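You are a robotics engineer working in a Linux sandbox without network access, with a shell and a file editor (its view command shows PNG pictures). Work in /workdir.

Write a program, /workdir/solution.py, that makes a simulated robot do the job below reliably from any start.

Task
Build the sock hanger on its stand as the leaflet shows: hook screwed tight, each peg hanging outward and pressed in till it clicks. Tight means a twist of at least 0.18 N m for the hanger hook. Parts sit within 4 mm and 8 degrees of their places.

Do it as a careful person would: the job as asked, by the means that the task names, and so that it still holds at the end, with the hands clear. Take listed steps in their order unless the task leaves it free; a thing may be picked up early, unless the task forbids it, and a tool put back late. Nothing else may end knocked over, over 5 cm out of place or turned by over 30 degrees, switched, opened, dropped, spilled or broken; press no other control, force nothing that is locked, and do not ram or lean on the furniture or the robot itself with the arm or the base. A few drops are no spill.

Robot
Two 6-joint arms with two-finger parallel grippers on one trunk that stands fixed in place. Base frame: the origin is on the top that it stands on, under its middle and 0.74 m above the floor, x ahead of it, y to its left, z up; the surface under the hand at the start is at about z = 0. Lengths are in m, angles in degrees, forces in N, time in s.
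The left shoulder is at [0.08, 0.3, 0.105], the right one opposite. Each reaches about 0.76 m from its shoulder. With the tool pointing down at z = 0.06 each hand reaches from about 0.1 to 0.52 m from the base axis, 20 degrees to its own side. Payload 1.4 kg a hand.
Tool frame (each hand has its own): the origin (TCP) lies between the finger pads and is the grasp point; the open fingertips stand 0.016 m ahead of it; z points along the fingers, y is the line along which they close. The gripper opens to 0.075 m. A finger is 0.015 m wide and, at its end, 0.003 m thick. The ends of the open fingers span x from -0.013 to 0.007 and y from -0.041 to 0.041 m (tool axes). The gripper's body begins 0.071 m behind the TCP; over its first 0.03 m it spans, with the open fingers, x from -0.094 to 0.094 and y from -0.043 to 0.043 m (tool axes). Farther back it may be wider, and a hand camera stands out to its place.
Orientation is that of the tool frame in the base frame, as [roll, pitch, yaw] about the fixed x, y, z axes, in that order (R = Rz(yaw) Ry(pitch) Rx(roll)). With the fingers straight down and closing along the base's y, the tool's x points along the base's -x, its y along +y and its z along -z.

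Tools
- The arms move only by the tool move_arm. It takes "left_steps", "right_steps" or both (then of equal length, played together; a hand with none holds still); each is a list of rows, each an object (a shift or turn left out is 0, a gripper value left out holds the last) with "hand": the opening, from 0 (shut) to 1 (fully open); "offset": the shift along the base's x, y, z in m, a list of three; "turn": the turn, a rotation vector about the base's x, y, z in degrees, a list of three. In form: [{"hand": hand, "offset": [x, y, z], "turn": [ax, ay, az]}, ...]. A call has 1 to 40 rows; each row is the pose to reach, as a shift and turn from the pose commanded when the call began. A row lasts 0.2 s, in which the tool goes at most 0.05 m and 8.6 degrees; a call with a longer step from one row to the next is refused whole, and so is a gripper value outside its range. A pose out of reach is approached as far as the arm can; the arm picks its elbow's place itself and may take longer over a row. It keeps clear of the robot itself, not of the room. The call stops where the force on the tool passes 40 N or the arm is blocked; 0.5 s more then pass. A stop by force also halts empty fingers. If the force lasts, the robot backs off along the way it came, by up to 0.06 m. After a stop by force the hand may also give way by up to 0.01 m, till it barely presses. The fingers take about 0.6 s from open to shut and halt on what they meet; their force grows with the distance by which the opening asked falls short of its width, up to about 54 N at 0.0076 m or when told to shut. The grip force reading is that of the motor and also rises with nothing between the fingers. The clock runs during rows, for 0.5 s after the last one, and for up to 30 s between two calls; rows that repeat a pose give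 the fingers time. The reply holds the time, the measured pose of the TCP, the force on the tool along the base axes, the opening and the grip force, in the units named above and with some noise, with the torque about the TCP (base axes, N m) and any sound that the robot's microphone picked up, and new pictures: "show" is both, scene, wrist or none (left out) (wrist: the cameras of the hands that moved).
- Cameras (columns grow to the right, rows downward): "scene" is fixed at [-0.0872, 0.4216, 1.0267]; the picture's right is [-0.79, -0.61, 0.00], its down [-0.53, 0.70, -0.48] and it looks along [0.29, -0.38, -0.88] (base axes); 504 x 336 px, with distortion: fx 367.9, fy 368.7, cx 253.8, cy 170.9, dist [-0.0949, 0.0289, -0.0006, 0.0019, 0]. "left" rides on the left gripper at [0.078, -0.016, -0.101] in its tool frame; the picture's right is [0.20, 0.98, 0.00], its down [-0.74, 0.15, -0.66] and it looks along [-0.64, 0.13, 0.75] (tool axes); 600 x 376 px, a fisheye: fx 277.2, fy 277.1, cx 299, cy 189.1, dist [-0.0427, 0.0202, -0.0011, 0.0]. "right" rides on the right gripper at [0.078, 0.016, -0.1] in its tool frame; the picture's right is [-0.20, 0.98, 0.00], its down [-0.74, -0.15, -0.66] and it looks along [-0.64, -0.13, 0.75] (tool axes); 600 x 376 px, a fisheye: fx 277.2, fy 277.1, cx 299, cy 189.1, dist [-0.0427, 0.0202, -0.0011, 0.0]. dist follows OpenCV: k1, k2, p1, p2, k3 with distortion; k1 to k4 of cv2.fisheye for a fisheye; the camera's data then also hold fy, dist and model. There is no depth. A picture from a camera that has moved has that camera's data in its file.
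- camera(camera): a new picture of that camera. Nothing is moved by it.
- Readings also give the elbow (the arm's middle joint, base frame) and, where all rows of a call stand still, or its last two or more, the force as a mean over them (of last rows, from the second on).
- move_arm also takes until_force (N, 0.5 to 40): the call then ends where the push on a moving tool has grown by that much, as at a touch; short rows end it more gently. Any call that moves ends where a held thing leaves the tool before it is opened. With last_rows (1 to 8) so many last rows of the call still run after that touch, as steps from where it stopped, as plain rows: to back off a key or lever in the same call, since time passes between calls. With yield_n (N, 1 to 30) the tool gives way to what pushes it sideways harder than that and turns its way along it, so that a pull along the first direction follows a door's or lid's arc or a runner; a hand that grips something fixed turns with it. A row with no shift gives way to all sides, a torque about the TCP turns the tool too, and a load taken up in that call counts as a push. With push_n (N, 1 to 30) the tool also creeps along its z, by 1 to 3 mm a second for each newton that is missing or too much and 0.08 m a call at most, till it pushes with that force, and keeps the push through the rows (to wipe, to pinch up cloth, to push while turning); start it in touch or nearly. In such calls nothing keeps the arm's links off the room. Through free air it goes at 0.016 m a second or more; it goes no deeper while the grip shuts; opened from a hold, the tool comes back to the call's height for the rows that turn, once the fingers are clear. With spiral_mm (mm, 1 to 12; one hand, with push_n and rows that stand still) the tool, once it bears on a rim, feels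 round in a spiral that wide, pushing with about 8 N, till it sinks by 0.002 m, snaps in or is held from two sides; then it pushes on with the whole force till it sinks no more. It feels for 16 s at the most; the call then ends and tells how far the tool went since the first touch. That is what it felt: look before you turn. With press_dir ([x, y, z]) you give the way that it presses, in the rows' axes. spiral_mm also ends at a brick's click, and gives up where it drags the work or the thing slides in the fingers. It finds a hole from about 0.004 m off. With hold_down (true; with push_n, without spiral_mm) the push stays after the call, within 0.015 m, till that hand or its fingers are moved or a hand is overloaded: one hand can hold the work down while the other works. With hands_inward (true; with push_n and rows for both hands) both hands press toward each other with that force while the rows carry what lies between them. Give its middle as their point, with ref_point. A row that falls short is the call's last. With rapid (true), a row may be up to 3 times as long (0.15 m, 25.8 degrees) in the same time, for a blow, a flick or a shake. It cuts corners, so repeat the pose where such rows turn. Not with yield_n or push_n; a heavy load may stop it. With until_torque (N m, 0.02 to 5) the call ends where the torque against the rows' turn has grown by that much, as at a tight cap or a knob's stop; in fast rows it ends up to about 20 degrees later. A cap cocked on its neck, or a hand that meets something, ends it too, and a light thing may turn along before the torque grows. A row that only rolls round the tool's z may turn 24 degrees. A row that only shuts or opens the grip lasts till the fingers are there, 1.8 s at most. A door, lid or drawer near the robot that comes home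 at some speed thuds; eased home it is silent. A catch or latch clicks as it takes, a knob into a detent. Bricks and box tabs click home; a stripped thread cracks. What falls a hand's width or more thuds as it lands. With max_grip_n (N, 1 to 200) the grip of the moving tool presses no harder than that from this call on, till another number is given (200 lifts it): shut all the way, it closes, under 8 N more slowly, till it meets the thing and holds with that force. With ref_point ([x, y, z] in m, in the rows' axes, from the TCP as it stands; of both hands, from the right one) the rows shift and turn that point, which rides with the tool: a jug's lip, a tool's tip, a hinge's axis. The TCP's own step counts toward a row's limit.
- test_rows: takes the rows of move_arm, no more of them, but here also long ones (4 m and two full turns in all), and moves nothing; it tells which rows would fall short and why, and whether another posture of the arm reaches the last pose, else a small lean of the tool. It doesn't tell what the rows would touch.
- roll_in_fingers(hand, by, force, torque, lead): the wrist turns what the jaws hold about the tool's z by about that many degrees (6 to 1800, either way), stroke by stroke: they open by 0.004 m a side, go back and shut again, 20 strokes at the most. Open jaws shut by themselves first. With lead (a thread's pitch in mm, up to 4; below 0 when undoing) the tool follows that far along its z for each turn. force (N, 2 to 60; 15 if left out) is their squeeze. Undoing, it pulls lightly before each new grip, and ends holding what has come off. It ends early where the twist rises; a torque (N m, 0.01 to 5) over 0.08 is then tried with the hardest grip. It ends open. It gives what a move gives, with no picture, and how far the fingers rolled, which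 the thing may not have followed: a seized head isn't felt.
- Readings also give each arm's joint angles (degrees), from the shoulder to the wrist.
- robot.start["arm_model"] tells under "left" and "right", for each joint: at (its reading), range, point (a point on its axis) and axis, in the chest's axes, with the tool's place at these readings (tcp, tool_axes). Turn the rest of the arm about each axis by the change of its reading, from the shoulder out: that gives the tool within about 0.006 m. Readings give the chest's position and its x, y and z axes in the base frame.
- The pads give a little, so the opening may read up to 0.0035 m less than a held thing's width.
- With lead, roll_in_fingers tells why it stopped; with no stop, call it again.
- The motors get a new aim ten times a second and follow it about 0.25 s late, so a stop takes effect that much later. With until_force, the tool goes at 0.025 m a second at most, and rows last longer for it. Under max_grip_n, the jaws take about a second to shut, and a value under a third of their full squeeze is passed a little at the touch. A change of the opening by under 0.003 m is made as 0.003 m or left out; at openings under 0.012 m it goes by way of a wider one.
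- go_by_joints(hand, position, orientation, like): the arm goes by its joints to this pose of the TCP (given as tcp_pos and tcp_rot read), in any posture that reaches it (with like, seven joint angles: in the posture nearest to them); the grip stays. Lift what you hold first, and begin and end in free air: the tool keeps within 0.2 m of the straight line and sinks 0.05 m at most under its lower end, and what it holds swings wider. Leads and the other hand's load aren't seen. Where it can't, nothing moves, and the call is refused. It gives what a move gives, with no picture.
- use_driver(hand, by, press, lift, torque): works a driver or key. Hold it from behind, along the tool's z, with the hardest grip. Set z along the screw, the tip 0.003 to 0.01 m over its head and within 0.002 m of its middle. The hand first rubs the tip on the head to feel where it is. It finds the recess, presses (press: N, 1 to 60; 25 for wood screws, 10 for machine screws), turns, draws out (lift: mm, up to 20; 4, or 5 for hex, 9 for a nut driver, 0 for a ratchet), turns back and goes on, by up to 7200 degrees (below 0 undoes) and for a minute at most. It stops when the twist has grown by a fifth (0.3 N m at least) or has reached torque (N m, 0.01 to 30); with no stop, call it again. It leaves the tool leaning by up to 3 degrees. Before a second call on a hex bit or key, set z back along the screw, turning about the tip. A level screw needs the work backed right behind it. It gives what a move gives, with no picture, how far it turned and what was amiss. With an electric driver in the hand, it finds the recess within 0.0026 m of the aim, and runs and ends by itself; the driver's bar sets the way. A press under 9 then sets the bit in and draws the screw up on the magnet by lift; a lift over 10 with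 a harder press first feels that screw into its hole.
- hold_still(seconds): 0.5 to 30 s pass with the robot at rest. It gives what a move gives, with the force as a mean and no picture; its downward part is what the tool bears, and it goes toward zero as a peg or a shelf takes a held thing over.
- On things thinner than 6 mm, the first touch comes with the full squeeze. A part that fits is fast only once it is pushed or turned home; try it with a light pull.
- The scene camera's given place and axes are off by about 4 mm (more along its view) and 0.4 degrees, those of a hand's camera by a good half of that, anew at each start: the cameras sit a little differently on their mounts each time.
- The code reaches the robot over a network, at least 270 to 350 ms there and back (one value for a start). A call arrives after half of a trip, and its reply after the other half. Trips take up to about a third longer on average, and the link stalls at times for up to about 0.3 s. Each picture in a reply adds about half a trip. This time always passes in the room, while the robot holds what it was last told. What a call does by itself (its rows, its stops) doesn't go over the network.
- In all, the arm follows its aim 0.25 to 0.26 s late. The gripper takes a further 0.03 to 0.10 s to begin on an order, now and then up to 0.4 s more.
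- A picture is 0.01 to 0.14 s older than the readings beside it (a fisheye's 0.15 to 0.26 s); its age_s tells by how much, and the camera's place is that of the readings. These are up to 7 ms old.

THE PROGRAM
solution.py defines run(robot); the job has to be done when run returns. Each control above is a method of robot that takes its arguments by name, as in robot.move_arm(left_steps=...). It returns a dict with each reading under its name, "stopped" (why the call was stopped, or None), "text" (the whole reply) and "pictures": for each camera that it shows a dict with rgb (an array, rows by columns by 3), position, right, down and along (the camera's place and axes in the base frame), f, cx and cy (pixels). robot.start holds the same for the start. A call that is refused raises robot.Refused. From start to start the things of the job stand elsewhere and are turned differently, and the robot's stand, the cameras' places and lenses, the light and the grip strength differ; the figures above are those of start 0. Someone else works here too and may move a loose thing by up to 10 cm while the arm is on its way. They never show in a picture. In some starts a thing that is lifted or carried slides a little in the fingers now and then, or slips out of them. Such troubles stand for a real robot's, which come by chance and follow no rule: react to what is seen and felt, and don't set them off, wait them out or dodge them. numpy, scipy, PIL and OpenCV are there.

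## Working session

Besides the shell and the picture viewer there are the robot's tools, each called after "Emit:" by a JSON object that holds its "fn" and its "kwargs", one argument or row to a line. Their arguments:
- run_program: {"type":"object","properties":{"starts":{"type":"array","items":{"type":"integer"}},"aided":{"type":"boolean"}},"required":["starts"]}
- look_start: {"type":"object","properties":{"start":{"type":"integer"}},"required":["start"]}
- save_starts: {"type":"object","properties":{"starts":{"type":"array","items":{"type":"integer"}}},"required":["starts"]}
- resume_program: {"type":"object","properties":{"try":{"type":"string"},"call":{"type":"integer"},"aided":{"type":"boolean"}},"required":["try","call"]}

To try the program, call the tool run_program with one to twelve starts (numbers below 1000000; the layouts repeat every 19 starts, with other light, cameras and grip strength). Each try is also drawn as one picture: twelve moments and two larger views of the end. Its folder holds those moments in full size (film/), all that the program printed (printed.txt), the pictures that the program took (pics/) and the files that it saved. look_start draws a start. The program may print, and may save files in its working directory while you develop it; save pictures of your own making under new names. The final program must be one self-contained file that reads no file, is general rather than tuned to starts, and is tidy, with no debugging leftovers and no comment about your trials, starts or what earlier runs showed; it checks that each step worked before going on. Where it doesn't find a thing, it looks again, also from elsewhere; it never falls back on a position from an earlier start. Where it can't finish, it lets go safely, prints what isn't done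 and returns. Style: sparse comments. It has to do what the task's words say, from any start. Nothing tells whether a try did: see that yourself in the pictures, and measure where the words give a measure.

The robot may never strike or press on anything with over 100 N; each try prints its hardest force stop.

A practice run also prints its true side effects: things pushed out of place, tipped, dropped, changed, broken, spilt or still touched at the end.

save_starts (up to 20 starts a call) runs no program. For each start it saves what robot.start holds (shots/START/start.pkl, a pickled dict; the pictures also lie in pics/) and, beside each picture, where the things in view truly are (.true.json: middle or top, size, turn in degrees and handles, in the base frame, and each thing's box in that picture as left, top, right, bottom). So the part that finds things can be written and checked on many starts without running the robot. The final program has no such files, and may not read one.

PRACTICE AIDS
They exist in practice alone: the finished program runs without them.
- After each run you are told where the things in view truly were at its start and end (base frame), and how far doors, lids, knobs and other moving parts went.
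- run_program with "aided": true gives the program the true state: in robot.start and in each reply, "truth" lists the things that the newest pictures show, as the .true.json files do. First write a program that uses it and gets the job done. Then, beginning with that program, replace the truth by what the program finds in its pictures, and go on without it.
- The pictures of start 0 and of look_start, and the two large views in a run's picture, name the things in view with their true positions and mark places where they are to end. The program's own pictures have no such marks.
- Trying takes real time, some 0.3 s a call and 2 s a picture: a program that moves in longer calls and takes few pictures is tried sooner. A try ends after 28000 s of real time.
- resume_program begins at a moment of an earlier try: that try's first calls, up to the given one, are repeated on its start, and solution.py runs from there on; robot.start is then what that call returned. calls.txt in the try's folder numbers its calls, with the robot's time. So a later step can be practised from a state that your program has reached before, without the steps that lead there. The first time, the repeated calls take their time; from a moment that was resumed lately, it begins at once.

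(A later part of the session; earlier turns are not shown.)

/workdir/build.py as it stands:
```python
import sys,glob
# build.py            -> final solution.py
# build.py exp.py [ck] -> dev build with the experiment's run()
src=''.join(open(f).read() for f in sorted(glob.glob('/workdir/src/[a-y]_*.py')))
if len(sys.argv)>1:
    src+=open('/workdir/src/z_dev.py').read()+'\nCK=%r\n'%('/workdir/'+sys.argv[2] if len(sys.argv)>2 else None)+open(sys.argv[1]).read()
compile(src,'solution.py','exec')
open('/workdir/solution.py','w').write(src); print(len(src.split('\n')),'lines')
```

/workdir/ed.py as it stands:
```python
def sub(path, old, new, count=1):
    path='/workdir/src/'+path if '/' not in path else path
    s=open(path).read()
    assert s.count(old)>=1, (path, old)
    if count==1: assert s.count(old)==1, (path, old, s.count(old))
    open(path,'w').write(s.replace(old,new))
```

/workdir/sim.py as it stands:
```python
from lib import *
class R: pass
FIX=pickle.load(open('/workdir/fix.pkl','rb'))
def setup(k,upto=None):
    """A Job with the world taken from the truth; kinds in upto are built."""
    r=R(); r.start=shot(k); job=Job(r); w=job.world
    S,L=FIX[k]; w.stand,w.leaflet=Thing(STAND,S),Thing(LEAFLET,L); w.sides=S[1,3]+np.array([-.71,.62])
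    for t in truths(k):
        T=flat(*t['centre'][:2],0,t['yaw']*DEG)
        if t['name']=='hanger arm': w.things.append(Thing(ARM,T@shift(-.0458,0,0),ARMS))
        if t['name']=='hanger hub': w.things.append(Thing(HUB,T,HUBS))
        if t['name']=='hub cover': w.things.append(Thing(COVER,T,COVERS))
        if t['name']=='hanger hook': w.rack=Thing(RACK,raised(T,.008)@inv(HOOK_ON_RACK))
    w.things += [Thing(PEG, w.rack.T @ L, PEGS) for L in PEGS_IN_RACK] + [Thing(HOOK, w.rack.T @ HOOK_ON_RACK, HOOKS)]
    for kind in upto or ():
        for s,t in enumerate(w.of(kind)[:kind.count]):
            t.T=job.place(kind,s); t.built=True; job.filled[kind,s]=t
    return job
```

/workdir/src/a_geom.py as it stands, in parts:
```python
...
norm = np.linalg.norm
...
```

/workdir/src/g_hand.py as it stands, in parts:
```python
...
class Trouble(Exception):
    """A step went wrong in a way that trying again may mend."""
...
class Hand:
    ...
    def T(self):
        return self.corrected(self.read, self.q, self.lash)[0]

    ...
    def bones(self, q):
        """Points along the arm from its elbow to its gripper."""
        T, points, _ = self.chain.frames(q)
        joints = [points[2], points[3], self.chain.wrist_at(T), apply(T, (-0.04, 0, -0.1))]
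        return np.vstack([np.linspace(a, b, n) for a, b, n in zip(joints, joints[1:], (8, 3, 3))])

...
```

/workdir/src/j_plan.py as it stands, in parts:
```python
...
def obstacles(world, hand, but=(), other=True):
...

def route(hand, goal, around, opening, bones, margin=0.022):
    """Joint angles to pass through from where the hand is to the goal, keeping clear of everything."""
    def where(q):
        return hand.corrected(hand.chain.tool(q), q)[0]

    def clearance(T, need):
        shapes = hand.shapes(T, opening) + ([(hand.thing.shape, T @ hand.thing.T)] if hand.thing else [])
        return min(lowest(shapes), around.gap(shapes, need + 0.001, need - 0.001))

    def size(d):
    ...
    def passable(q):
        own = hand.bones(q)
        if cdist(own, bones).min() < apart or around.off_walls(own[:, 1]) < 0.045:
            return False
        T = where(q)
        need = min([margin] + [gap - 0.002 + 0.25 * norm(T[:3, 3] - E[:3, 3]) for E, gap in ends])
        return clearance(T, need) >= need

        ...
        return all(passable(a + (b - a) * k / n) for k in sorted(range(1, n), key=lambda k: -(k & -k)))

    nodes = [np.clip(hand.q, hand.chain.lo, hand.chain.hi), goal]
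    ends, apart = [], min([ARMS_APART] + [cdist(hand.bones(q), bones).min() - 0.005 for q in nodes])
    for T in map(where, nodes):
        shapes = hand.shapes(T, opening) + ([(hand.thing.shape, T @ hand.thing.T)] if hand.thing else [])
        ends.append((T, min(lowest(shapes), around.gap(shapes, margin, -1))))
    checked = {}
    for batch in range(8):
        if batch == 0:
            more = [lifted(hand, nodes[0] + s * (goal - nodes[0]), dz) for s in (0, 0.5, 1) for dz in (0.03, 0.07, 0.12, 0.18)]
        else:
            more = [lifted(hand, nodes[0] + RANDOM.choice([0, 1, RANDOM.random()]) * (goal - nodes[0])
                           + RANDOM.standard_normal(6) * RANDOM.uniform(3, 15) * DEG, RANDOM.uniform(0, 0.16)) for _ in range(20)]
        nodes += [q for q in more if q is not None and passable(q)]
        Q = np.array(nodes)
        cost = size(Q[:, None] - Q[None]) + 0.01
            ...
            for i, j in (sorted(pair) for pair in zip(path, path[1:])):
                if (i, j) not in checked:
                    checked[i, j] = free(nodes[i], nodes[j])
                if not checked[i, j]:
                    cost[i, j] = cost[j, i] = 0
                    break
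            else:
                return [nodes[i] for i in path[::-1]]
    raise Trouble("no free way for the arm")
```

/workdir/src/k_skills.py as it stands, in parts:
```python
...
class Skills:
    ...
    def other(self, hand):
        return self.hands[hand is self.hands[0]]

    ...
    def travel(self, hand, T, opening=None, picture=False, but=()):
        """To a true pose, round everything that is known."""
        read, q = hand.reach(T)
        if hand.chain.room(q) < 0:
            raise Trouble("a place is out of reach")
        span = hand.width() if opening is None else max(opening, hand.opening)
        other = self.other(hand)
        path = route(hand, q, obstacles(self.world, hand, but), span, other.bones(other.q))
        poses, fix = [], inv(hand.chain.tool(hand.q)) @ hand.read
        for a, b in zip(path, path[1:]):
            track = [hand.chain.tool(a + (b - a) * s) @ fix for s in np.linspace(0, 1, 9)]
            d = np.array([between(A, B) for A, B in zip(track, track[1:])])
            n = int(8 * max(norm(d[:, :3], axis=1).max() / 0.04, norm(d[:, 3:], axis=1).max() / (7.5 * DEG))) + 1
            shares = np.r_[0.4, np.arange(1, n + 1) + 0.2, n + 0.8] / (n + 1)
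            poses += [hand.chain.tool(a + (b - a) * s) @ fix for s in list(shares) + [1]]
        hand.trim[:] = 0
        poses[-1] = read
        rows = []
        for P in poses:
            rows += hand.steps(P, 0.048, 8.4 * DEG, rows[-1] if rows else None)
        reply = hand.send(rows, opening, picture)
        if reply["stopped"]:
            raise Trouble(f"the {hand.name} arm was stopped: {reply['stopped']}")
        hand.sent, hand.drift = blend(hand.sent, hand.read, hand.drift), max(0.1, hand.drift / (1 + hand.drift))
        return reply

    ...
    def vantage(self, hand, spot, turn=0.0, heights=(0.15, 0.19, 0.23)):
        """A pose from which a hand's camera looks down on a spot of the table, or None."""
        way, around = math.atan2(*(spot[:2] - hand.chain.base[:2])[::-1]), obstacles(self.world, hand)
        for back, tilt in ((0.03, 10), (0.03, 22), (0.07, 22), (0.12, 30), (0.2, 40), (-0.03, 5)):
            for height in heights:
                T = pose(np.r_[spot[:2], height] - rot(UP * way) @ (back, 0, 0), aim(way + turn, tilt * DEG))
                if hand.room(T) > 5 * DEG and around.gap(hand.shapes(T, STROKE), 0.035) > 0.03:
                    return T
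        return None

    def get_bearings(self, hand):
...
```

```bash
cd /workdir; cat > /tmp/e.py <<'E'
from ed import sub
sub('j_plan.py','''def route(hand, goal, around, opening, bones, margin=0.022):
    """Joint angles to pass through from where the hand is to the goal, keeping clear of everything."""''','''def route(hand, goal, around, opening, bones, margin):
    """Joint angles to pass through from where the hand is to the goal, keeping clear of everything; or None."""''')
sub('j_plan.py','gap - 0.002 + 0.25 * norm(T[:3, 3] - E[:3, 3])','gap - 0.002 + 500 * margin ** 2 * norm(T[:3, 3] - E[:3, 3])')
sub('j_plan.py','for batch in range(8):','for batch in range(5):')
sub('j_plan.py','''    raise Trouble("no free way for the arm")
''','''    return None
''')
sub('k_skills.py','''        path = route(hand, q, obstacles(self.world, hand, but), span, other.bones(other.q))
''','''        for margin in (0.022, 0.016, 0.011):
            path = route(hand, q, obstacles(self.world, hand, but), span, other.bones(other.q), margin)
            if path:
                break
        else:
            raise Trouble("no free way for the arm")
''')
E
python3 /tmp/e.py 2>&1 || (cp /tmp/e.py ./_e.py; python3 _e.py); (timeout 560 python3 mock.py 5 > /tmp/m5.txt 2>&1 &) ; timeout 560 python3 mock.py 13 > /tmp/m13.txt 2>&1; grep -v "part off\|took\|HOME\|released\|bear\|sweep" /tmp/m5.txt /tmp/m13.txt | cut -c1-220 | tail -120
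```

```text
/tmp/m5.txt:[399]    arm 5 [368.8  -0.8  90. ] yaw -134.5 tilt 0.0
/tmp/m5.txt:[399]    arm 7 [411.2  -0.4  90. ] yaw -44.5 tilt 0.0
/tmp/m5.txt:[399]    arm 1 [410.9  42.   90. ] yaw 45.5 tilt 0.0
/tmp/m5.txt:[399]    arm 0 [419.8  20.9  90. ] yaw 0.5 tilt 0.0
/tmp/m5.txt:[399]    arm 6 [390.1  -9.4  90. ] yaw -89.5 tilt 0.0
/tmp/m5.txt:[399]    arm 3 [368.4  41.6  90. ] yaw 135.5 tilt 0.0
/tmp/m5.txt:[399]    arm 4 [359.8  20.3  90. ] yaw -179.5 tilt 0.0
/tmp/m5.txt:[399]    arm 2 [389.6  50.6  90. ] yaw 90.5 tilt 0.0
/tmp/m5.txt:[399]    cover 0 [389.8  20.6 102. ] yaw -29.5 tilt 0.0
/tmp/m5.txt:[399]    hook 0 [389.8  20.6 120. ] yaw 156.0 tilt 0.0
/tmp/m5.txt:[399]    peg 5 [305.4 -65.3 109. ] yaw -134.5 tilt 0.0
/tmp/m5.txt:[399]    peg 7 [475.8 -63.9 109. ] yaw -44.5 tilt 0.0
/tmp/m5.txt:[399]    peg 6 [390.9 -99.9 109. ] yaw -89.5 tilt 0.0
/tmp/m5.txt:[399]    peg 4 [269.3  19.6 109. ] yaw -179.5 tilt 0.0
/tmp/m5.txt:[399]    peg 0 [509.9  21.6 109. ] yaw 0.5 tilt 5.0
/tmp/m5.txt:[399]    peg 1 [474.3 106.5 109. ] yaw 45.5 tilt 0.0
/tmp/m5.txt:[399]    peg 3 [303.9 105.1 109. ] yaw 135.5 tilt 0.0
/tmp/m5.txt:[399]    peg 2 [388.8 141.1 109. ] yaw 90.5 tilt 0.0
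/tmp/m5.txt:RESULT 5 [] 399 calls 746.9000000000001 s 56
/tmp/m13.txt:[2]    stand [373.6 262.9  44.8] 0 0.0
/tmp/m13.txt:[2]    leaf [635.1 268.3 132.2] -9 0.0
/tmp/m13.txt:[2]    rack [281.8  47.8  13.6] -120 0.0
/tmp/m13.txt:[2]    hub [ 274. -234.   31.] -92 0.0
/tmp/m13.txt:[2]    cover [ 445.  -179.     9.1] -114 0.0
/tmp/m13.txt:[2]    arm [192.  353.    7.2] -128 0.0
/tmp/m13.txt:[2]    arm [334.  488.    7.2] -109 0.0
/tmp/m13.txt:[2]    arm [393.  481.    7.2] -85 0.0
/tmp/m13.txt:[2]    arm [452.  481.    7.2] -79 0.0
/tmp/m13.txt:[2]    arm [255.  613.    7.2] -63 0.0
/tmp/m13.txt:[2]    arm [339.  636.    7.2] -99 0.0
/tmp/m13.txt:[2]    arm [393.  613.    7.2] -81 0.0
/tmp/m13.txt:[2]    arm [573.  620.    7.2] -78 0.0
/tmp/m13.txt:[2]    peg [203.3 145.   41.9] -120 0.0
/tmp/m13.txt:[2]    peg [246.6 120.   41.9] -120 0.0
/tmp/m13.txt:[2]    peg [289.9  95.   41.9] -120 0.0
/tmp/m13.txt:[2]    peg [333.2  70.   41.9] -120 0.0
/tmp/m13.txt:[2]    peg [167.3  82.6  41.9] -120 0.0
/tmp/m13.txt:[2]    peg [210.6  57.6  41.9] -120 0.0
/tmp/m13.txt:[2]    peg [253.9  32.6  41.9] -120 0.0
/tmp/m13.txt:[2]    peg [297.2   7.6  41.9] -120 0.0
/tmp/m13.txt:[2]    hook [380.   -9.   52.8] -120 0.0
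/tmp/m13.txt:[2] PLAN hub [ 274. -234.   31.] left [0, 0, 34]/0/35 slot 0 
/tmp/m13.txt:[15] PLAN arm [452.  481.    7.2] left [38, 0, 2]/0/20 slot 0 
/tmp/m13.txt:[28] PLAN arm [339.  636.    7.2] left [38, 0, 2]/180/20 slot 4 
/tmp/m13.txt:[41] PLAN arm [393.  481.    7.2] left [38, 0, 2]/0/10 slot 7 
/tmp/m13.txt:[54] PLAN arm [192.  353.    7.2] left [38, 0, 2]/180/0 slot 6 
/tmp/m13.txt:[67] PLAN arm [255.  613.    7.2] left [38, 0, 2]/180/20 slot 3 
/tmp/m13.txt:[80] PLAN arm [393.  613.    7.2] left [38, 0, 2]/180/20 slot 5 
/tmp/m13.txt:[93] PLAN arm [334.  488.    7.2] left [38, 0, 2]/180/0 slot 2 
/tmp/m13.txt:[106] PLAN arm [573.  620.    7.2] left [0, 0, -2]/0/5 slot 1 RELAY [424.2 515.    0. ] yaw 0.0 tilt 0.0
/tmp/m13.txt:[118] PLAN arm [470.  515.    7.2] left [38, 0, 2]/0/20 slot 1 
/tmp/m13.txt:[131] PLAN cover [ 445.  -179.     9.1] left [0, 0, 6]/90/45 slot 0 
/tmp/m13.txt:[146] PLAN hook [380.   -9.   52.8] left [0, 8, 55]/90/40 slot 0 
/tmp/m13.txt:[160] STROKE [-8, 0, 68]/180/50 z 6.6
/tmp/m13.txt:[162] STROKE [0, -8, 55]/270/50 z 6.2
/tmp/m13.txt:[164] STROKE [8, 0, 68]/0/50 z 5.8
/tmp/m13.txt:[166] STROKE [0, 8, 55]/90/50 z 5.4
/tmp/m13.txt:[168] STROKE [-8, 0, 68]/180/50 z 5.1
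/tmp/m13.txt:[170] STROKE [0, -8, 55]/270/50 z 4.7
/tmp/m13.txt:[171]     move_arm stopped: torque []
/tmp/m13.txt:[175] TIGHTEN True
/tmp/m13.txt:[178] PLAN peg [246.6 120.   41.9] left [3, 0, 2]/180/15 slot 4 
/tmp/m13.txt:[190] PLAN peg [289.9  95.   41.9] left [3, 0, 2]/180/15 slot 3 
/tmp/m13.txt:[202] PLAN peg [333.2  70.   41.9] left [0, 0, 0]/90/35 slot 7 
/tmp/m13.txt:[214] PLAN peg [253.9  32.6  41.9] left [0, 0, 0]/90/25 slot 5 
/tmp/m13.txt:[226] PLAN peg [203.3 145.   41.9] left [0, 0, 0]/90/25 slot 6 
/tmp/m13.txt:[238] PLAN peg [167.3  82.6  41.9] left [17, 0, 2]/0/5 slot 2 
/tmp/m13.txt:[251] PLAN peg [210.6  57.6  41.9] left [0, 0, 0]/90/-5 slot 0 
/tmp/m13.txt:[263] PLAN peg [297.2   7.6  41.9] right [3, 0, 2]/180/25 slot 1 RELAY [215.8 -37.3  52. ] yaw -40.0 tilt 0.0
/tmp/m13.txt:[276] PLAN peg [224.3 -44.4  33.7] left [0, 0, 0]/270/25 slot 1 
/tmp/m13.txt:[289] PRESS left {0: '[0, 0, 0]/300/30', 1: '[0, 0, 0]/270/20', 2: '[0, 0, 0]/270/10', 3: '[0, 0, 0]/240/20', 7: '[0, 0, 0]/90/30'} hold [-28.4 -28.1 119.6] 45 60
/tmp/m13.txt:[300]     move_arm stopped: None ['heard: snap']
/tmp/m13.txt:[302] PRESSED 7 True
/tmp/m13.txt:[309]     move_arm stopped: None ['heard: snap']
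/tmp/m13.txt:[311] PRESSED 0 True
/tmp/m13.txt:[318]     move_arm stopped: None ['heard: snap']
/tmp/m13.txt:[320] PRESSED 1 True
/tmp/m13.txt:[327]     move_arm stopped: None ['heard: snap']
/tmp/m13.txt:[329] PRESSED 2 True
/tmp/m13.txt:[336]     move_arm stopped: None ['heard: snap']
/tmp/m13.txt:[338] PRESSED 3 True
/tmp/m13.txt:[340] PRESS left {4: '[0, 0, 0]/180/20', 5: '[0, 0, 0]/60/10'} hold [ 28.  -25.3 117.7] 105 70
/tmp/m13.txt:[350]     move_arm stopped: None ['heard: snap']
/tmp/m13.txt:[352] PRESSED 4 True
/tmp/m13.txt:[359]     move_arm stopped: None ['heard: snap']
/tmp/m13.txt:[361] PRESSED 5 True
/tmp/m13.txt:[363] PRESS left {6: '[0, 0, 0]/120/20'} hold [-37.7   2.3 117.7] 30 70
/tmp/m13.txt:[373]     move_arm stopped: None ['heard: snap']
/tmp/m13.txt:[375] PRESSED 6 True
/tmp/m13.txt:[377] SKEW -0.00 Mz 0.0
/tmp/m13.txt:[379] STROKE [0, -8, 55]/270/50 z 0.0
/tmp/m13.txt:[380] SKEW -0.00 Mz 0.0
/tmp/m13.txt:[380] SKEW -0.00 Mz 0.0
/tmp/m13.txt:[381] SKEW -0.00 Mz 0.0
/tmp/m13.txt:[381] SKEW -0.00 Mz 0.0
/tmp/m13.txt:[382] SKEW -0.00 Mz 0.0
/tmp/m13.txt:[382] SKEW -0.00 Mz 0.0
/tmp/m13.txt:[383] SKEW -0.00 Mz 0.0
/tmp/m13.txt:[383] SKEW -0.00 Mz 0.0
/tmp/m13.txt:[388] stand [373.6 262.9   0. ] yaw -0.3 tilt 0.0
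/tmp/m13.txt:[388]    hub 0 [373.6 262.9  70. ] yaw -0.3 tilt 0.0
/tmp/m13.txt:[388]    arm 0 [403.6 262.8  90. ] yaw -0.3 tilt 0.0
/tmp/m13.txt:[388]    arm 4 [343.6 263.1  90. ] yaw 179.7 tilt 0.0
/tmp/m13.txt:[388]    arm 7 [394.7 241.6  90. ] yaw -45.3 tilt 0.0
/tmp/m13.txt:[388]    arm 6 [373.4 232.9  90. ] yaw -90.3 tilt 0.0
/tmp/m13.txt:[388]    arm 3 [352.5 284.2  90. ] yaw 134.7 tilt 0.0
/tmp/m13.txt:[388]    arm 5 [352.3 241.8  90. ] yaw -135.3 tilt 0.0
/tmp/m13.txt:[388]    arm 2 [373.7 292.9  90. ] yaw 89.7 tilt 0.0
/tmp/m13.txt:[388]    arm 1 [394.9 284.1  90. ] yaw 44.7 tilt 0.0
/tmp/m13.txt:[388]    cover 0 [373.6 262.9 102. ] yaw -90.3 tilt 0.0
/tmp/m13.txt:[388]    hook 0 [373.6 262.9 120. ] yaw 105.1 tilt 0.0
/tmp/m13.txt:[388]    peg 4 [253.1 263.5 109. ] yaw 179.7 tilt 0.0
/tmp/m13.txt:[388]    peg 3 [288.7 348.5 109. ] yaw 134.7 tilt 0.0
/tmp/m13.txt:[388]    peg 7 [458.4 177.4 109. ] yaw -45.3 tilt 0.0
/tmp/m13.txt:[388]    peg 5 [288.  178.1 109. ] yaw -135.3 tilt 0.0
/tmp/m13.txt:[388]    peg 6 [373.  142.4 109. ] yaw -90.3 tilt 0.0
/tmp/m13.txt:[388]    peg 2 [374.1 383.4 109. ] yaw 89.7 tilt 0.0
/tmp/m13.txt:[388]    peg 0 [494.1 262.4 109. ] yaw -0.3 tilt 0.0
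/tmp/m13.txt:[388]    peg 1 [459.2 347.8 109. ] yaw 44.7 tilt 0.0
/tmp/m13.txt:RESULT 13 [] 388 calls 714.4000000000001 s 60
```

```bash
cd /workdir; python3 undef.py; python3 build.py exp/e6.py; cp -r src old/src5; mkdir -p /tmp/mk; (nohup nice -n 19 sh -c 'for k in 0 1 2 3 4 6 7 8 9 10 11 12 14 15 16 17 18; do python3 mock.py $k > /tmp/mk/$k.txt 2>&1; done' >/dev/null 2>&1 &)
```

```text
undefined set()
unknown attrs set()
unused {'state', 'CK', 'truth'}
2345 lines
```

Emit:
{"fn": "run_program", "kwargs": {
  "starts": [24,32]
}}

```text
start 24: the program ran to its end; ended at 1598 s after 568 calls; force stops 0; side effects: none; picture: runs/016_start24/film.png
truly, at the start (base frame, m): hanger hub middle [0.264, -0.498, 0.031], turned -110.0 degrees; hub cover middle [0.433, -0.463, 0.009], turned -109.0 degrees; hanger arm middle [0.22, 0.108, 0.008], turned -78.0 degrees; hanger arm middle [0.28, 0.178, 0.008], turned -107.0 degrees; hanger arm middle [0.363, 0.199, 0.008], turned -75.0 degrees; hanger arm middle [0.434, 0.24, 0.008], turned -91.0 degrees; hanger arm middle [0.248, 0.345, 0.008], turned -87.0 degrees; hanger arm middle [0.196, 0.337, 0.008], turned -73.0 degrees; hanger arm middle [0.376, 0.345, 0.008], turned -87.0 degrees; hanger arm middle [0.458, 0.419, 0.008], turned -87.0 degrees; hanger hook middle [0.509, -0.286, 0.054], turned -98.0 degrees; sock peg middle [0.288, -0.207, 0.042], turned -98.0 degrees; sock peg middle [0.337, -0.214, 0.042], turned -98.0 degrees; sock peg middle [0.387, -0.221, 0.042], turned -98.0 degrees; sock peg middle [0.436, -0.229, 0.042], turned -98.0 degrees; sock peg middle [0.277, -0.278, 0.042], turned -98.0 degrees
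truly, at the end (base frame, m): hanger hub middle [0.38, 0.02, 0.101], turned 2.0 degrees; hub cover middle [0.381, 0.02, 0.111], turned -35.0 degrees; hanger arm middle [0.33, -0.035, 0.097], turned -131.0 degrees; hanger arm middle [0.455, 0.023, 0.097], turned 4.0 degrees; hanger arm middle [0.435, -0.031, 0.097], turned -42.0 degrees; hanger arm middle [0.383, -0.055, 0.097], turned -87.0 degrees; hanger arm middle [0.305, 0.017, 0.097], turned -177.0 degrees; hanger arm middle [0.431, 0.075, 0.097], turned 47.0 degrees; hanger arm middle [0.324, 0.071, 0.097], turned 139.0 degrees; hanger arm middle [0.377, 0.095, 0.097], turned 93.0 degrees; hanger hook middle [0.38, 0.019, 0.166], turned -71.0 degrees; sock peg middle [0.292, -0.077, 0.088], turned -134.0 degrees; sock peg middle [0.249, 0.014, 0.088], turned -178.0 degrees; sock peg middle [0.255, -0.111, 0.01], turned 180.0 degrees; sock peg middle [0.512, 0.027, 0.088], turned 2.0 degrees; sock peg middle [0.275, -0.278, 0.042], turned -98.0 degrees
hook:0.66/151 peg:0.70/102 peg:0.72/326 peg:0.67/312 cover:0.69/158 arm:0.62/145 arm:0.87/179 arm:0.82/168 arm:0.80/137 arm:0.90/24 hub:0.46/77 arm:0.87/118 0.5s
[564] look right eye [-0.1 -0.3 -0.2  0.1  0.1  0.1] stand:0.73/515 leaf:0.81/115 rack:0.89/374 hook:0.67/185 peg:0.73/329 peg:0.73/352 peg:0.73/348 peg:0.55/203 arm:0.90/80 arm:0.66/166 cover:0.72/218 arm:0.51/101 arm:0.84/141 arm:0.91/44 arm:0.84/145 arm:0.84/152 hub:0.63/108 arm:0.61/141 0.5s
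[565] look right eye [ 0.2  0.1  0.1 -0.   0.   0. ] stand:0.78/281 leaf:0.74/94 rack:0.76/458 peg:0.69/320 peg:0.69/304 peg:0.64/358 arm:0.68/175 cover:0.56/39 arm:0.76/119 arm:0.83/14 arm:0.73/23 arm:0.79/158 hub:0.44/27 arm:0.79/75 0.4s
[566] look right eye [-0.1  0.4  0.1 -0.1 -0.  -0.1] stand:0.78/424 leaf:0.09/9 rack:0.83/901 peg:0.66/317 peg:0.69/143 arm:0.95/28 arm:0.67/63 arm:0.57/74 0.2s
[566]    ADD peg [ 258.2 -121.4   48.5] yaw -164.4 tilt 24.9 sure 0.66 askew
[566] PLAN peg [ 243.1 -117.8   33.1] right [0, 0, 0]/270/15 slot 0 
[567] look right eye [ 0.1 -0.9 -0.   0.2  0.1 -0.2] stand:0.70/405 leaf:0.51/102 hook:0.95/20 peg:0.72/91 peg:0.66/280 peg:0.54/175 peg:0.71/317 peg:0.63/195 arm:0.71/73 arm:0.41/52 cover:0.86/122 arm:0.36/87 arm:0.76/23 arm:0.79/140 hub:0.45/74 arm:0.80/80 peg:0.42/155[ 6.8  4.  9.5 -0.6 -10.1  4.9] 0.6s
Setback: the peg is not where it was.
[567] LOSE peg [ 258.2 -121.4   48.5] yaw -164.4 tilt 24.9
[568] CHECKPOINT end real 3170s sim 1598.2
[568] stand [381.   18.1   0. ] yaw -0.4 tilt 0.0
[568]    hub 0 [381.2  17.4  69.8] yaw 136.0 tilt 0.5
[568]    arm 2 [361.6  -3.4  90.2] yaw -132.4 tilt 1.5
[568]    arm 4 [402.4  -2.3  89.9] yaw -42.6 tilt 0.9
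[568]    arm 5 [411.   18.2  89.9] yaw 3.6 tilt 0.7
[568]    arm 3 [382.2 -11.3  89.9] yaw -87.0 tilt 2.2
[568]    arm 0 [360.1  39.   89.8] yaw 137.6 tilt 1.8
[568]    arm 1 [352.1  17.7  89.9] yaw -177.3 tilt 0.3
[568]    arm 7 [381.   47.7  89.8] yaw 92.4 tilt 1.1
[568]    arm 6 [401.6  38.7  89.6] yaw 46.9 tilt 0.1
[568]    cover 0 [381.9  17.8 101.7] yaw 76.8 tilt 0.3
[568]    hook 0 [381.5  18.1 120.1] yaw -69.4 tilt 0.1
[568]    peg 1 [261.5  13.5 106.2] yaw -177.9 tilt 0.2
[568]    peg 2 [300.2 -69.8 106.5] yaw -133.9 tilt 0.4
[568]    peg 4 [468.8 -63.9 106.7] yaw -44.0 tilt 0.2
[568]    peg 3 [ 386.2 -101.7  106.6] yaw -88.7 tilt 0.2
[568]    peg 6 [463.7 104.9 105.7] yaw 45.4 tilt 0.9
[568]    peg 5 [501.4  24.  106.5] yaw 0.7 tilt 1.2
Not done: placing 2 peg(s), pressing 8 peg(s) in, straightening the hanger.

start 32: the program ran to its end; ended at 161 s after 83 calls; force stops 0; side effects: none; picture: runs/016_start32/film.png
truly, at the start (base frame, m): hanger hub middle [0.274, -0.234, 0.031], turned -92.0 degrees; hub cover middle [0.445, -0.179, 0.009], turned -114.0 degrees; hanger arm middle [0.192, 0.353, 0.008], turned -128.0 degrees; hanger arm middle [0.334, 0.488, 0.008], turned -109.0 degrees; hanger arm middle [0.393, 0.481, 0.008], turned -85.0 degrees; hanger arm middle [0.452, 0.481, 0.008], turned -79.0 degrees; hanger arm middle [0.255, 0.613, 0.008], turned -63.0 degrees; hanger arm middle [0.339, 0.636, 0.008], turned -99.0 degrees; hanger arm middle [0.393, 0.613, 0.008], turned -81.0 degrees; hanger arm middle [0.573, 0.62, 0.008], turned -78.0 degrees; hanger hook middle [0.38, -0.009, 0.054], turned -120.0 degrees; sock peg middle [0.204, 0.146, 0.042], turned -120.0 degrees; sock peg middle [0.247, 0.12, 0.042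], turned -120.0 degrees; sock peg middle [0.29, 0.095, 0.042], turned -120.0 degrees; sock peg middle [0.334, 0.07, 0.042], turned -120.0 degrees; sock peg middle [0.168, 0.083, 0.042], turned -120.0 degrees
truly, at the end (base frame, m): hanger hub middle [0.274, -0.234, 0.031], turned -92.0 degrees; hub cover middle [0.445, -0.179, 0.009], turned -114.0 degrees; hanger arm middle [0.192, 0.353, 0.008], turned -128.0 degrees; hanger arm middle [0.334, 0.488, 0.008], turned -109.0 degrees; hanger arm middle [0.393, 0.481, 0.008], turned -85.0 degrees; hanger arm middle [0.452, 0.481, 0.008], turned -79.0 degrees; hanger arm middle [0.255, 0.613, 0.008], turned -63.0 degrees; hanger arm middle [0.339, 0.636, 0.008], turned -99.0 degrees; hanger arm middle [0.393, 0.613, 0.008], turned -81.0 degrees; hanger arm middle [0.573, 0.62, 0.008], turned -78.0 degrees; hanger hook middle [0.38, -0.009, 0.054], turned -120.0 degrees; sock peg middle [0.204, 0.146, 0.042], turned -120.0 degrees; sock peg middle [0.247, 0.12, 0.042], turned -120.0 degrees; sock peg middle [0.29, 0.095, 0.042], turned -120.0 degrees; sock peg middle [0.334, 0.07, 0.042], turned -120.0 degrees; sock peg middle [0.168, 0.083, 0.042], turned -120.0 degrees
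[0] CHECKPOINT finding the parts real 0s sim 0.0
[1]    ADD cover [ 281.9 -230.1    0.1] yaw 0.4 tilt 0.0 sure 0.84 
[1]    ADD cover [ 449.5 -170.4    0.2] yaw 9.9 tilt 0.1 sure 0.92 
[1]    ADD arm [389.7 665.4   0.1] yaw -80.5 tilt 0.0 sure 0.78 
[1]    ADD arm [568.9 672.9  -0. ] yaw -77.6 tilt 0.0 sure 0.84 
[1]    ADD arm [352.3 689.8  -0.1] yaw -100.1 tilt 0.1 sure 0.77 
[1]    ADD arm [393.8 534.8   0.1] yaw -84.9 tilt 0.1 sure 0.80 
[1]    ADD arm [447.8 532.7  -0.3] yaw -78.4 tilt 0.1 sure 0.77 
[1]    ADD arm [355.1 539.3  -0.1] yaw -109.7 tilt 0.1 sure 0.78 
[1]    ADD arm [225.7 397.6   0.3] yaw -127.7 tilt 0.2 sure 0.55 
[4]    ADD hub [ 279.1 -224.7   -0.1] yaw -1.7 tilt 0.2 sure 0.83 
[4]    ADD arm [239.  661.    0.2] yaw -62.8 tilt 0.1 sure 0.70 
[4]    ADD arm [226.4 398.3   0. ] yaw -127.8 tilt 0.1 sure 0.52 
[6]    ADD arm [239.1 661.   -0.2] yaw -62.9 tilt 0.1 sure 0.82 
Setback: the stand, the leaflet or the peg rack can't be found.
[13]    ADD arm [225.4 396.6  -0.3] yaw -128.0 tilt 0.1 sure 0.53 
Setback: the stand, the leaflet or the peg rack can't be found.
[22]    ADD arm [224.6 395.6   0. ] yaw -128.1 tilt 0.1 sure 0.56 
Setback: the stand, the leaflet or the peg rack can't be found.
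[31]    ADD arm [226.  397.9  -0.4] yaw -127.6 tilt 0.1 sure 0.56 
Setback: the stand, the leaflet or the peg rack can't be found.
[40]    ADD arm [225.  396.3   0. ] yaw -128.0 tilt 0.1 sure 0.55 
Setback: the stand, the leaflet or the peg rack can't be found.
[49]    ADD arm [225.9 397.4   0.1] yaw -127.9 tilt 0.1 sure 0.55 
Setback: the stand, the leaflet or the peg rack can't be found.
[58]    ADD arm [225.9 397.8   0.1] yaw -127.8 tilt 0.3 sure 0.56 
Setback: the stand, the leaflet or the peg rack can't be found.
[67]    ADD arm [225.3 396.6  -0.4] yaw -127.9 tilt 0.4 sure 0.55 
Setback: the stand, the leaflet or the peg rack can't be found.
[76]    ADD arm [225.  396.3   0.3] yaw -127.9 tilt 0.1 sure 0.54 
Setback: the stand, the leaflet or the peg rack can't be found.
[83] CHECKPOINT end real 243s sim 160.7
[83] stand [384.9 277.4   0. ] yaw 0.1 tilt 0.0
Not done: finding the parts, placing 1 hub(s), placing 8 arm(s), placing 1 cover(s), placing 1 hook(s), tightening the hook, placing 8 peg(s), pressing 8 peg(s) in, straightening the hanger.
```

```bash
cd /workdir; cat lg.sh; ./lg.sh 016_start24 | grep -v "look \|part off\|wiggle\|HOME\|sweep" | cut -c1-200 | head -220
```

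```text
#!/bin/bash
# compact log: lg.sh run [grep-v pattern]
sed -E 's/ (stand|leaf|rack|peg|hook|hub|arm|cover):[0-9.]+\/[0-9]+( |$)/ /g; s/ (stand|leaf|rack|peg|hook|hub|arm|cover):[0-9.]+\/[0-9]+( |$)/ /g; s/ (stand|leaf|rack|peg|hook|hub|arm|cover):[0-9.]+\/[0-9]+( |$)/ /g; s/  +/ /g' runs/$1*/printed.txt | grep -v "head pan" | cut -c1-170
[0] CHECKPOINT finding the parts real 1s sim 0.0
[1] ADD arm [353.8 240.2 0.2] yaw -76.0 tilt 0.3 sure 0.76 
[1] ADD arm [296.2 220.7 0.1] yaw -107.1 tilt 0.0 sure 0.73 
[1] ADD arm [213. 150.8 -0.1] yaw -77.8 tilt 0.1 sure 0.69 
[1] ADD arm [431.7 189.9 0.1] yaw 85.3 tilt 0.1 sure 0.59 
[4] ADD cover [ 266.2 -501.9 0.1] yaw -6.8 tilt 0.0 sure 0.83 
[4] ADD cover [ 430.6 -462.1 0. ] yaw 1.2 tilt 0.1 sure 0.91 
[4] ADD arm [186.2 377.1 0.2] yaw -73.2 tilt 0.2 sure 0.86 
[4] ADD arm [375.4 386.7 -0.1] yaw -87.1 tilt 0.1 sure 0.72 
[4] ADD arm [457.8 459.3 -0.2] yaw -87.9 tilt 0.1 sure 0.74 
[4] ADD arm [249.9 387.9 0. ] yaw -87.7 tilt 0.1 sure 0.73 
[4] ADD arm [436.9 281.8 0.1] yaw -92.2 tilt 0.2 sure 0.71 
[4] ADD arm [213.1 150.8 0.2] yaw -78.0 tilt 0.1 sure 0.67 
[7] ADD hub [ 261.2 -495.4 0.2] yaw 20.4 tilt 0.0 sure 0.19 
[7] ADD arm [213.3 150.4 -0.1] yaw -78.3 tilt 0.2 sure 0.68 
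[10] ADD arm [212.7 151.6 0.1] yaw -77.9 tilt 0.1 sure 0.66 
[18] ADD arm [211.7 152. 0.1] yaw -78.2 tilt 0.1 sure 0.86 
[19] CHECKPOINT placing hub(s) real 115s sim 75.5
[19] stand [381. 18.1 44.8] 0 0.0
[19] leaf [606.8 83.4 132.2] -8 0.0
[19] rack [ 395.6 -271.2 13.5] -99 0.0
[19] hook [ 507.7 -288.6 52.8] -99 0.8
[19] peg [ 287.3 -209. 41.9] -99 0.8
[19] peg [ 336.7 -216.6 41.9] -99 0.8
[19] peg [ 386.1 -224.3 41.9] -99 0.8
[19] peg [ 435.5 -231.9 41.9] -99 0.8
[19] peg [ 276.3 -280.2 41.9] -99 0.8
[19] peg [ 325.7 -287.8 41.9] -99 0.8
[19] peg [ 375.1 -295.4 41.9] -99 0.8
[19] peg [ 424.6 -303. 41.9] -99 0.8
[19] arm [364.9 195.7 7.2] -76 0.76
[19] arm [282.7 176.9 7.3] -107 0.73
[19] cover [ 430.6 -462. 9.2] 1 0.91
[19] arm [199.5 333.2 7.3] -73 0.86
[19] arm [377.7 340.9 7.2] -87 0.72
[19] arm [459.5 413.5 7.2] -88 0.74
[19] arm [251.7 342.2 7.3] -88 0.73
[19] arm [435.2 236. 7.2] -92 0.71
[19] hub [ 261.1 -495.4 31.2] 20 0.19
[19] arm [221.1 107.2 7.4] -78 0.86
[19] PLAN hub [ 261.1 -495.4 31.2] right [0, 0, 34]/300/25 slot 0 
[24] took hub [-0.5 -0. -0.5 0. -0.3 -0. ] open 13.0
[46] released hub [381.1 17.5 70.9] yaw 134.6 tilt 0.2
[46] CHECKPOINT placing arm(s) real 255s sim 145.2
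[46] PLAN arm [221.1 107.2 7.4] right [38, 0, 2]/180/20 slot 2 
[51] took arm [-0.1 0. -0. 0. -0.3 0. ] open 11.2
[61] released arm [360.5 -3.4 90.5] yaw -135.3 tilt 0.2
[61] PLAN arm [364.9 195.7 7.2] left [38, 0, 2]/0/20 slot 4 
[67] took arm [0.7 0. 0.3 0. 0.1 0. ] open 11.2
[77] released arm [402.5 -2. 89.8] yaw -44.6 tilt 0.3
[77] PLAN arm [282.7 176.9 7.3] left [38, 0, 2]/0/20 slot 5 
[84] took arm [0.2 0. 0.1 0. 0.4 0. ] open 11.2
[97] released arm [411.8 18.6 89.6] yaw 0.3 tilt 0.9
[97] PLAN arm [435.2 236. 7.2] left [38, 0, 2]/0/20 slot 3 
[102] took arm [ 0.6 0. -0.4 0. -0.1 0. ] open 11.2
[113] released arm [380.8 -11.5 90.2] yaw -89.6 tilt 0.8
[113] PLAN arm [377.7 340.9 7.2] left [38, 0, 2]/180/20 slot 0 
[118] took arm [ 0.2 0. -1. 0. -0. 0. ] open 11.2
[127] released arm [358.5 40. 90.6] yaw 135.3 tilt 0.7
[127] PLAN arm [251.7 342.2 7.3] left [38, 0, 2]/180/20 slot 1 
[132] took arm [ 0.2 0. 0.4 -0. -0. -0. ] open 11.2
[141] released arm [350.5 17.7 90.2] yaw -179.5 tilt 0.8
[141] PLAN arm [459.5 413.5 7.2] left [38, 0, 2]/180/20 slot 7 
[146] took arm [-0.9 0. 0.5 0. 0. 0. ] open 11.2
[154] released arm [380.5 49.3 90.7] yaw 89.9 tilt 0.5
[154] PLAN arm [199.5 333.2 7.3] left [38, 0, 2]/0/20 slot 6 
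[159] took arm [ 0.6 0. -0.4 0. -0.1 0. ] open 11.2
[168] released arm [401.8 39.8 89.3] yaw 45.2 tilt 0.1
[168] CHECKPOINT placing cover(s) real 856s sim 448.9
[168] PLAN cover [ 430.6 -462. 9.2] right [0, 0, 6]/330/25 slot 0 
[176] took cover [1.1 0. 0.4 0. 0.3 0. ] open 26.2
[189] released cover [380.1 17.7 102.9] yaw 75.0 tilt 0.1
[189] CHECKPOINT placing hook(s) real 957s sim 498.9
[189] PLAN hook [ 507.6 -288.5 52.8] right [0, 8, 55]/90/40 slot 0 
[196] took hook [-0.5 0. 0.2 0. 0. 0. ] open 54.0
[207] released hook [380.5 18.8 129. ] yaw -100.2 tilt 0.7
[207] CHECKPOINT tightening the hook real 1032s sim 539.1
[209] STROKE [-8, 0, 68]/180/50 z 8.1
[211] STROKE [0, -8, 55]/270/50 z 7.7
[213] STROKE [8, 0, 68]/0/50 z 7.3
[217] STROKE [0, 8, 55]/90/50 z 6.5
[219] STROKE [-8, 0, 68]/180/50 z 6.1
[221] STROKE [0, -8, 55]/270/50 z 5.8
[225] STROKE [8, 0, 68]/0/50 z 5.5
[227] STROKE [0, 8, 55]/90/50 z 5.2
[229] STROKE [-8, 0, 68]/180/50 z 4.8
[232] STROKE [0, -8, 55]/270/50 z 4.6
[234] STROKE [8, 0, 68]/0/50 z 4.2
[236] STROKE [0, 8, 55]/90/50 z 3.9
[240] STROKE [-8, 0, 68]/180/50 z 4.5
[242] STROKE [0, -8, 55]/270/50 z 4.1
[244] STROKE [8, 0, 68]/0/50 z 3.7
[248] STROKE [0, 8, 55]/90/50 z 2.9
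[250] STROKE [-8, 0, 68]/180/50 z 2.5
[252] STROKE [0, -8, 55]/270/50 z 2.1
[256] STROKE [8, 0, 68]/0/50 z 2.2
[258] STROKE [0, 8, 55]/90/50 z 1.9
[260] STROKE [-8, 0, 68]/180/50 z 1.5
[263] STROKE [0, -8, 55]/270/50 z 1.1
[265] STROKE [8, 0, 68]/0/50 z 0.7
[267] STROKE [0, 8, 55]/90/50 z 0.3
[268] move_arm stopped: stopped in row 7 (right hand): the torque grew by the amount asked; the commanded pose is now the measured one ['stopped in row 7 (right hand): th
[276] TIGHTEN True
[280] CHECKPOINT placing peg(s) real 1570s sim 767.9
[280] PLAN peg [ 336.8 -216.2 42. ] right [3, 0, 2]/180/25 slot 1 
[286] took peg [ 0.7 0. 0.7 -0. 0.1 0. ] open 11.0
[303] released peg [261.1 20.8 107.1] yaw 179.5 tilt 0.9
[303] PLAN peg [ 287.1 -208.7 42.2] right [3, 0, 2]/180/25 slot 2 
[310] took peg [ 0.4 0. 0.6 0. -0.1 0. ] open 11.0
[317] released peg [294.4 -64.3 106.6] yaw -135.6 tilt 0.9
[317] PLAN peg [ 424.2 -302.6 42. ] right [0, 0, 0]/90/25 slot 4 
[322] took peg [ 0.1 0. 0.3 -0. 0.2 -0. ] open 18.5
[334] released peg [463.1 -69.2 106.7] yaw -46.6 tilt 0.4
[334] PLAN peg [ 325.3 -287.3 42.2] right [0, 0, 0]/90/25 slot 3 
[339] took peg [-0.3 0. 0.5 -0. -0.3 0. ] open 18.5
[347] released peg [ 377.4 -101.6 106.8] yaw -90.3 tilt 0.3
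[347] PLAN peg [ 374.6 -295. 42.1] right [0, 0, 0]/90/45 slot 5 
[352] took peg [-0.9 0. -0. -0. -0.2 0. ] open 18.5
Setback: the peg is not where it was.
[376] LOSE peg [500.4 24.2 109.5] yaw 3.3 tilt 4.8
[377] ADD peg [502.2 28.4 104.4] yaw -5.9 tilt 9.2 sure 0.25 askew
[377] PLAN peg [513.9 24.2 86.4] left [0, 0, 0]/270/35 slot 6 
[385] took peg [-0.8 -0. 0. -0. -0.1 -0. ] open 18.5
[398] released peg [464.8 102.7 106.9] yaw 45.2 tilt 1.1
[398] PLAN peg [ 435.1 -231.7 42. ] right [0, 0, 0]/90/45 slot 5 
[404] took peg [-0.9 -0. 0.4 -0. -0.3 0. ] open 18.5
[406] SLID [ 4. -0.1 -4.3 0.1 -10.3 -0. ] 0.47
[418] released peg [501.4 23.7 107.3] yaw 0.8 tilt 1.5
[418] PLAN peg [ 385.3 -223.5 42. ] right [3, 0, 2]/180/25 slot 0 RELAY [ 301. -160.4 52. ] yaw 120.0 tilt 0.0
[423] took peg [ 0.5 0. -0.2 0. 0.1 -0. ] open 11.0
[430] released peg [ 305.6 -162.4 51.9] yaw 118.1 tilt 2.3
[430] PLAN peg [ 299.2 -151.7 33.7] left [3, 0, 2]/180/25 slot 0 
Setback: the peg is not where it was.
[434] LOSE peg [ 310.4 -174.2 52. ] yaw 120.9 tilt 0.0
[441] ADD peg [ 303.8 -166.2 52. ] yaw 120.3 tilt 0.2 sure 0.44 
[444] ADD peg [ 306.7 -175. 52. ] yaw 110.9 tilt 0.0 sure 0.29 
[450] PLAN peg [ 297.8 -155.8 33.7] left [3, 0, 2]/180/25 slot 0 
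Setback: the peg is not where it was.
[452] LOSE peg [ 303.8 -166.2 52. ] yaw 120.3 tilt 0.2
[456] ADD peg [ 307.9 -177.1 45.9] yaw 131.0 tilt 18.2 sure 0.49 askew
[456] PLAN peg [ 302.1 -162.8 30.4] right [0, 0, 0]/270/25 slot 0 
Setback: the peg is not where it was.
[458] LOSE peg [ 307.9 -177.1 45.9] yaw 131.0 tilt 18.2
[460] ADD peg [ 310. -182.1 39.8] yaw 148.8 tilt 36.7 sure 0.65 askew
[460] PLAN peg [ 301.1 -165.3 29. ] right [0, 0, 0]/270/25 slot 0 
Setback: the peg is not where it was.
[461] LOSE peg [ 310. -182.1 39.8] yaw 148.8 tilt 36.7
[462] ADD peg [ 316.5 -191.3 8.5] yaw 123.5 tilt 64.8 sure 0.57 askew
[462] PLAN peg [ 307.5 -171.6 11.5] right [17, 0, 2]/180/55 slot 7 RELAY [ 237. -115. 52.] yaw 180.0 tilt 0.0
[468] took peg [ 0.6 -0. 0. -0. 0.2 -0. ] open 11.2
Setback: the peg is not where it was.
[475] LOSE peg [ 241.3 -112.7 52.6] yaw 180.0 tilt 0.5
[494] ADD peg [ 243.3 -133.8 53.3] yaw -170.8 tilt 35.2 sure 0.64 askew
[494] PLAN peg [ 234.1 -125.4 35.3] right [3, 0, 2]/180/25 slot 7 RELAY [ 237. -115. 52.] yaw 180.0 tilt 0.0
Setback: the peg is not where it was.
[497] LOSE peg [ 241.1 -134.8 47.8] yaw -176.3 tilt 27.2
[516] ADD peg [ 245.9 -132.3 52.1] yaw -169.6 tilt 34.8 sure 0.60 askew
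[516] PLAN peg [ 236.1 -124.1 34.3] right [3, 0, 2]/180/25 slot 7 RELAY [ 271.3 -154.1 52. ] yaw 160.0 tilt 0.0
Setback: the peg was missed by the fingers.
[525] LOSE peg [ 247.1 -131.1 46.5] yaw -176.2 tilt 21.3
[544] ADD peg [ 236.9 -137.5 56.4] yaw -171.0 tilt 35.3 sure 0.60 askew
[544] PLAN peg [ 227.7 -129. 38.4] right [3, 0, 2]/180/25 slot 7 RELAY [ 271.3 -154.1 52. ] yaw 160.0 tilt 0.0
Setback: the peg is not where it was.
[547] LOSE peg [ 236.7 -137.1 51.9] yaw -176.8 tilt 27.9
[566] ADD peg [ 258.2 -121.4 48.5] yaw -164.4 tilt 24.9 sure 0.66 askew
[566] PLAN peg [ 243.1 -117.8 33.1] right [0, 0, 0]/270/15 slot 0 
Setback: the peg is not where it was.
[567] LOSE peg [ 258.2 -121.4 48.5] yaw -164.4 tilt 24.9
[568] CHECKPOINT end real 3170s sim 1598.2
[568] stand [381. 18.1 0. ] yaw -0.4 tilt 0.0
[568] hub 0 [381.2 17.4 69.8] yaw 136.0 tilt 0.5
[568] arm 2 [361.6 -3.4 90.2] yaw -132.4 tilt 1.5
[568] arm 4 [402.4 -2.3 89.9] yaw -42.6 tilt 0.9
[568] arm 5 [411. 18.2 89.9] yaw 3.6 tilt 0.7
[568] arm 3 [382.2 -11.3 89.9] yaw -87.0 tilt 2.2
[568] arm 0 [360.1 39. 89.8] yaw 137.6 tilt 1.8
[568] arm 1 [352.1 17.7 89.9] yaw -177.3 tilt 0.3
[568] arm 7 [381. 47.7 89.8] yaw 92.4 tilt 1.1
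[568] arm 6 [401.6 38.7 89.6] yaw 46.9 tilt 0.1
[568] cover 0 [381.9 17.8 101.7] yaw 76.8 tilt 0.3
[568] hook 0 [381.5 18.1 120.1] yaw -69.4 tilt 0.1
[568] peg 1 [261.5 13.5 106.2] yaw -177.9 tilt 0.2
[568] peg 2 [300.2 -69.8 106.5] yaw -133.9 tilt 0.4
[568] peg 4 [468.8 -63.9 106.7] yaw -44.0 tilt 0.2
[568] peg 3 [ 386.2 -101.7 106.6] yaw -88.7 tilt 0.2
[568] peg 6 [463.7 104.9 105.7] yaw 45.4 tilt 0.9
[568] peg 5 [501.4 24. 106.5] yaw 0.7 tilt 1.2
Not done: placing 2 peg(s), pressing 8 peg(s) in, straightening the hanger.
```

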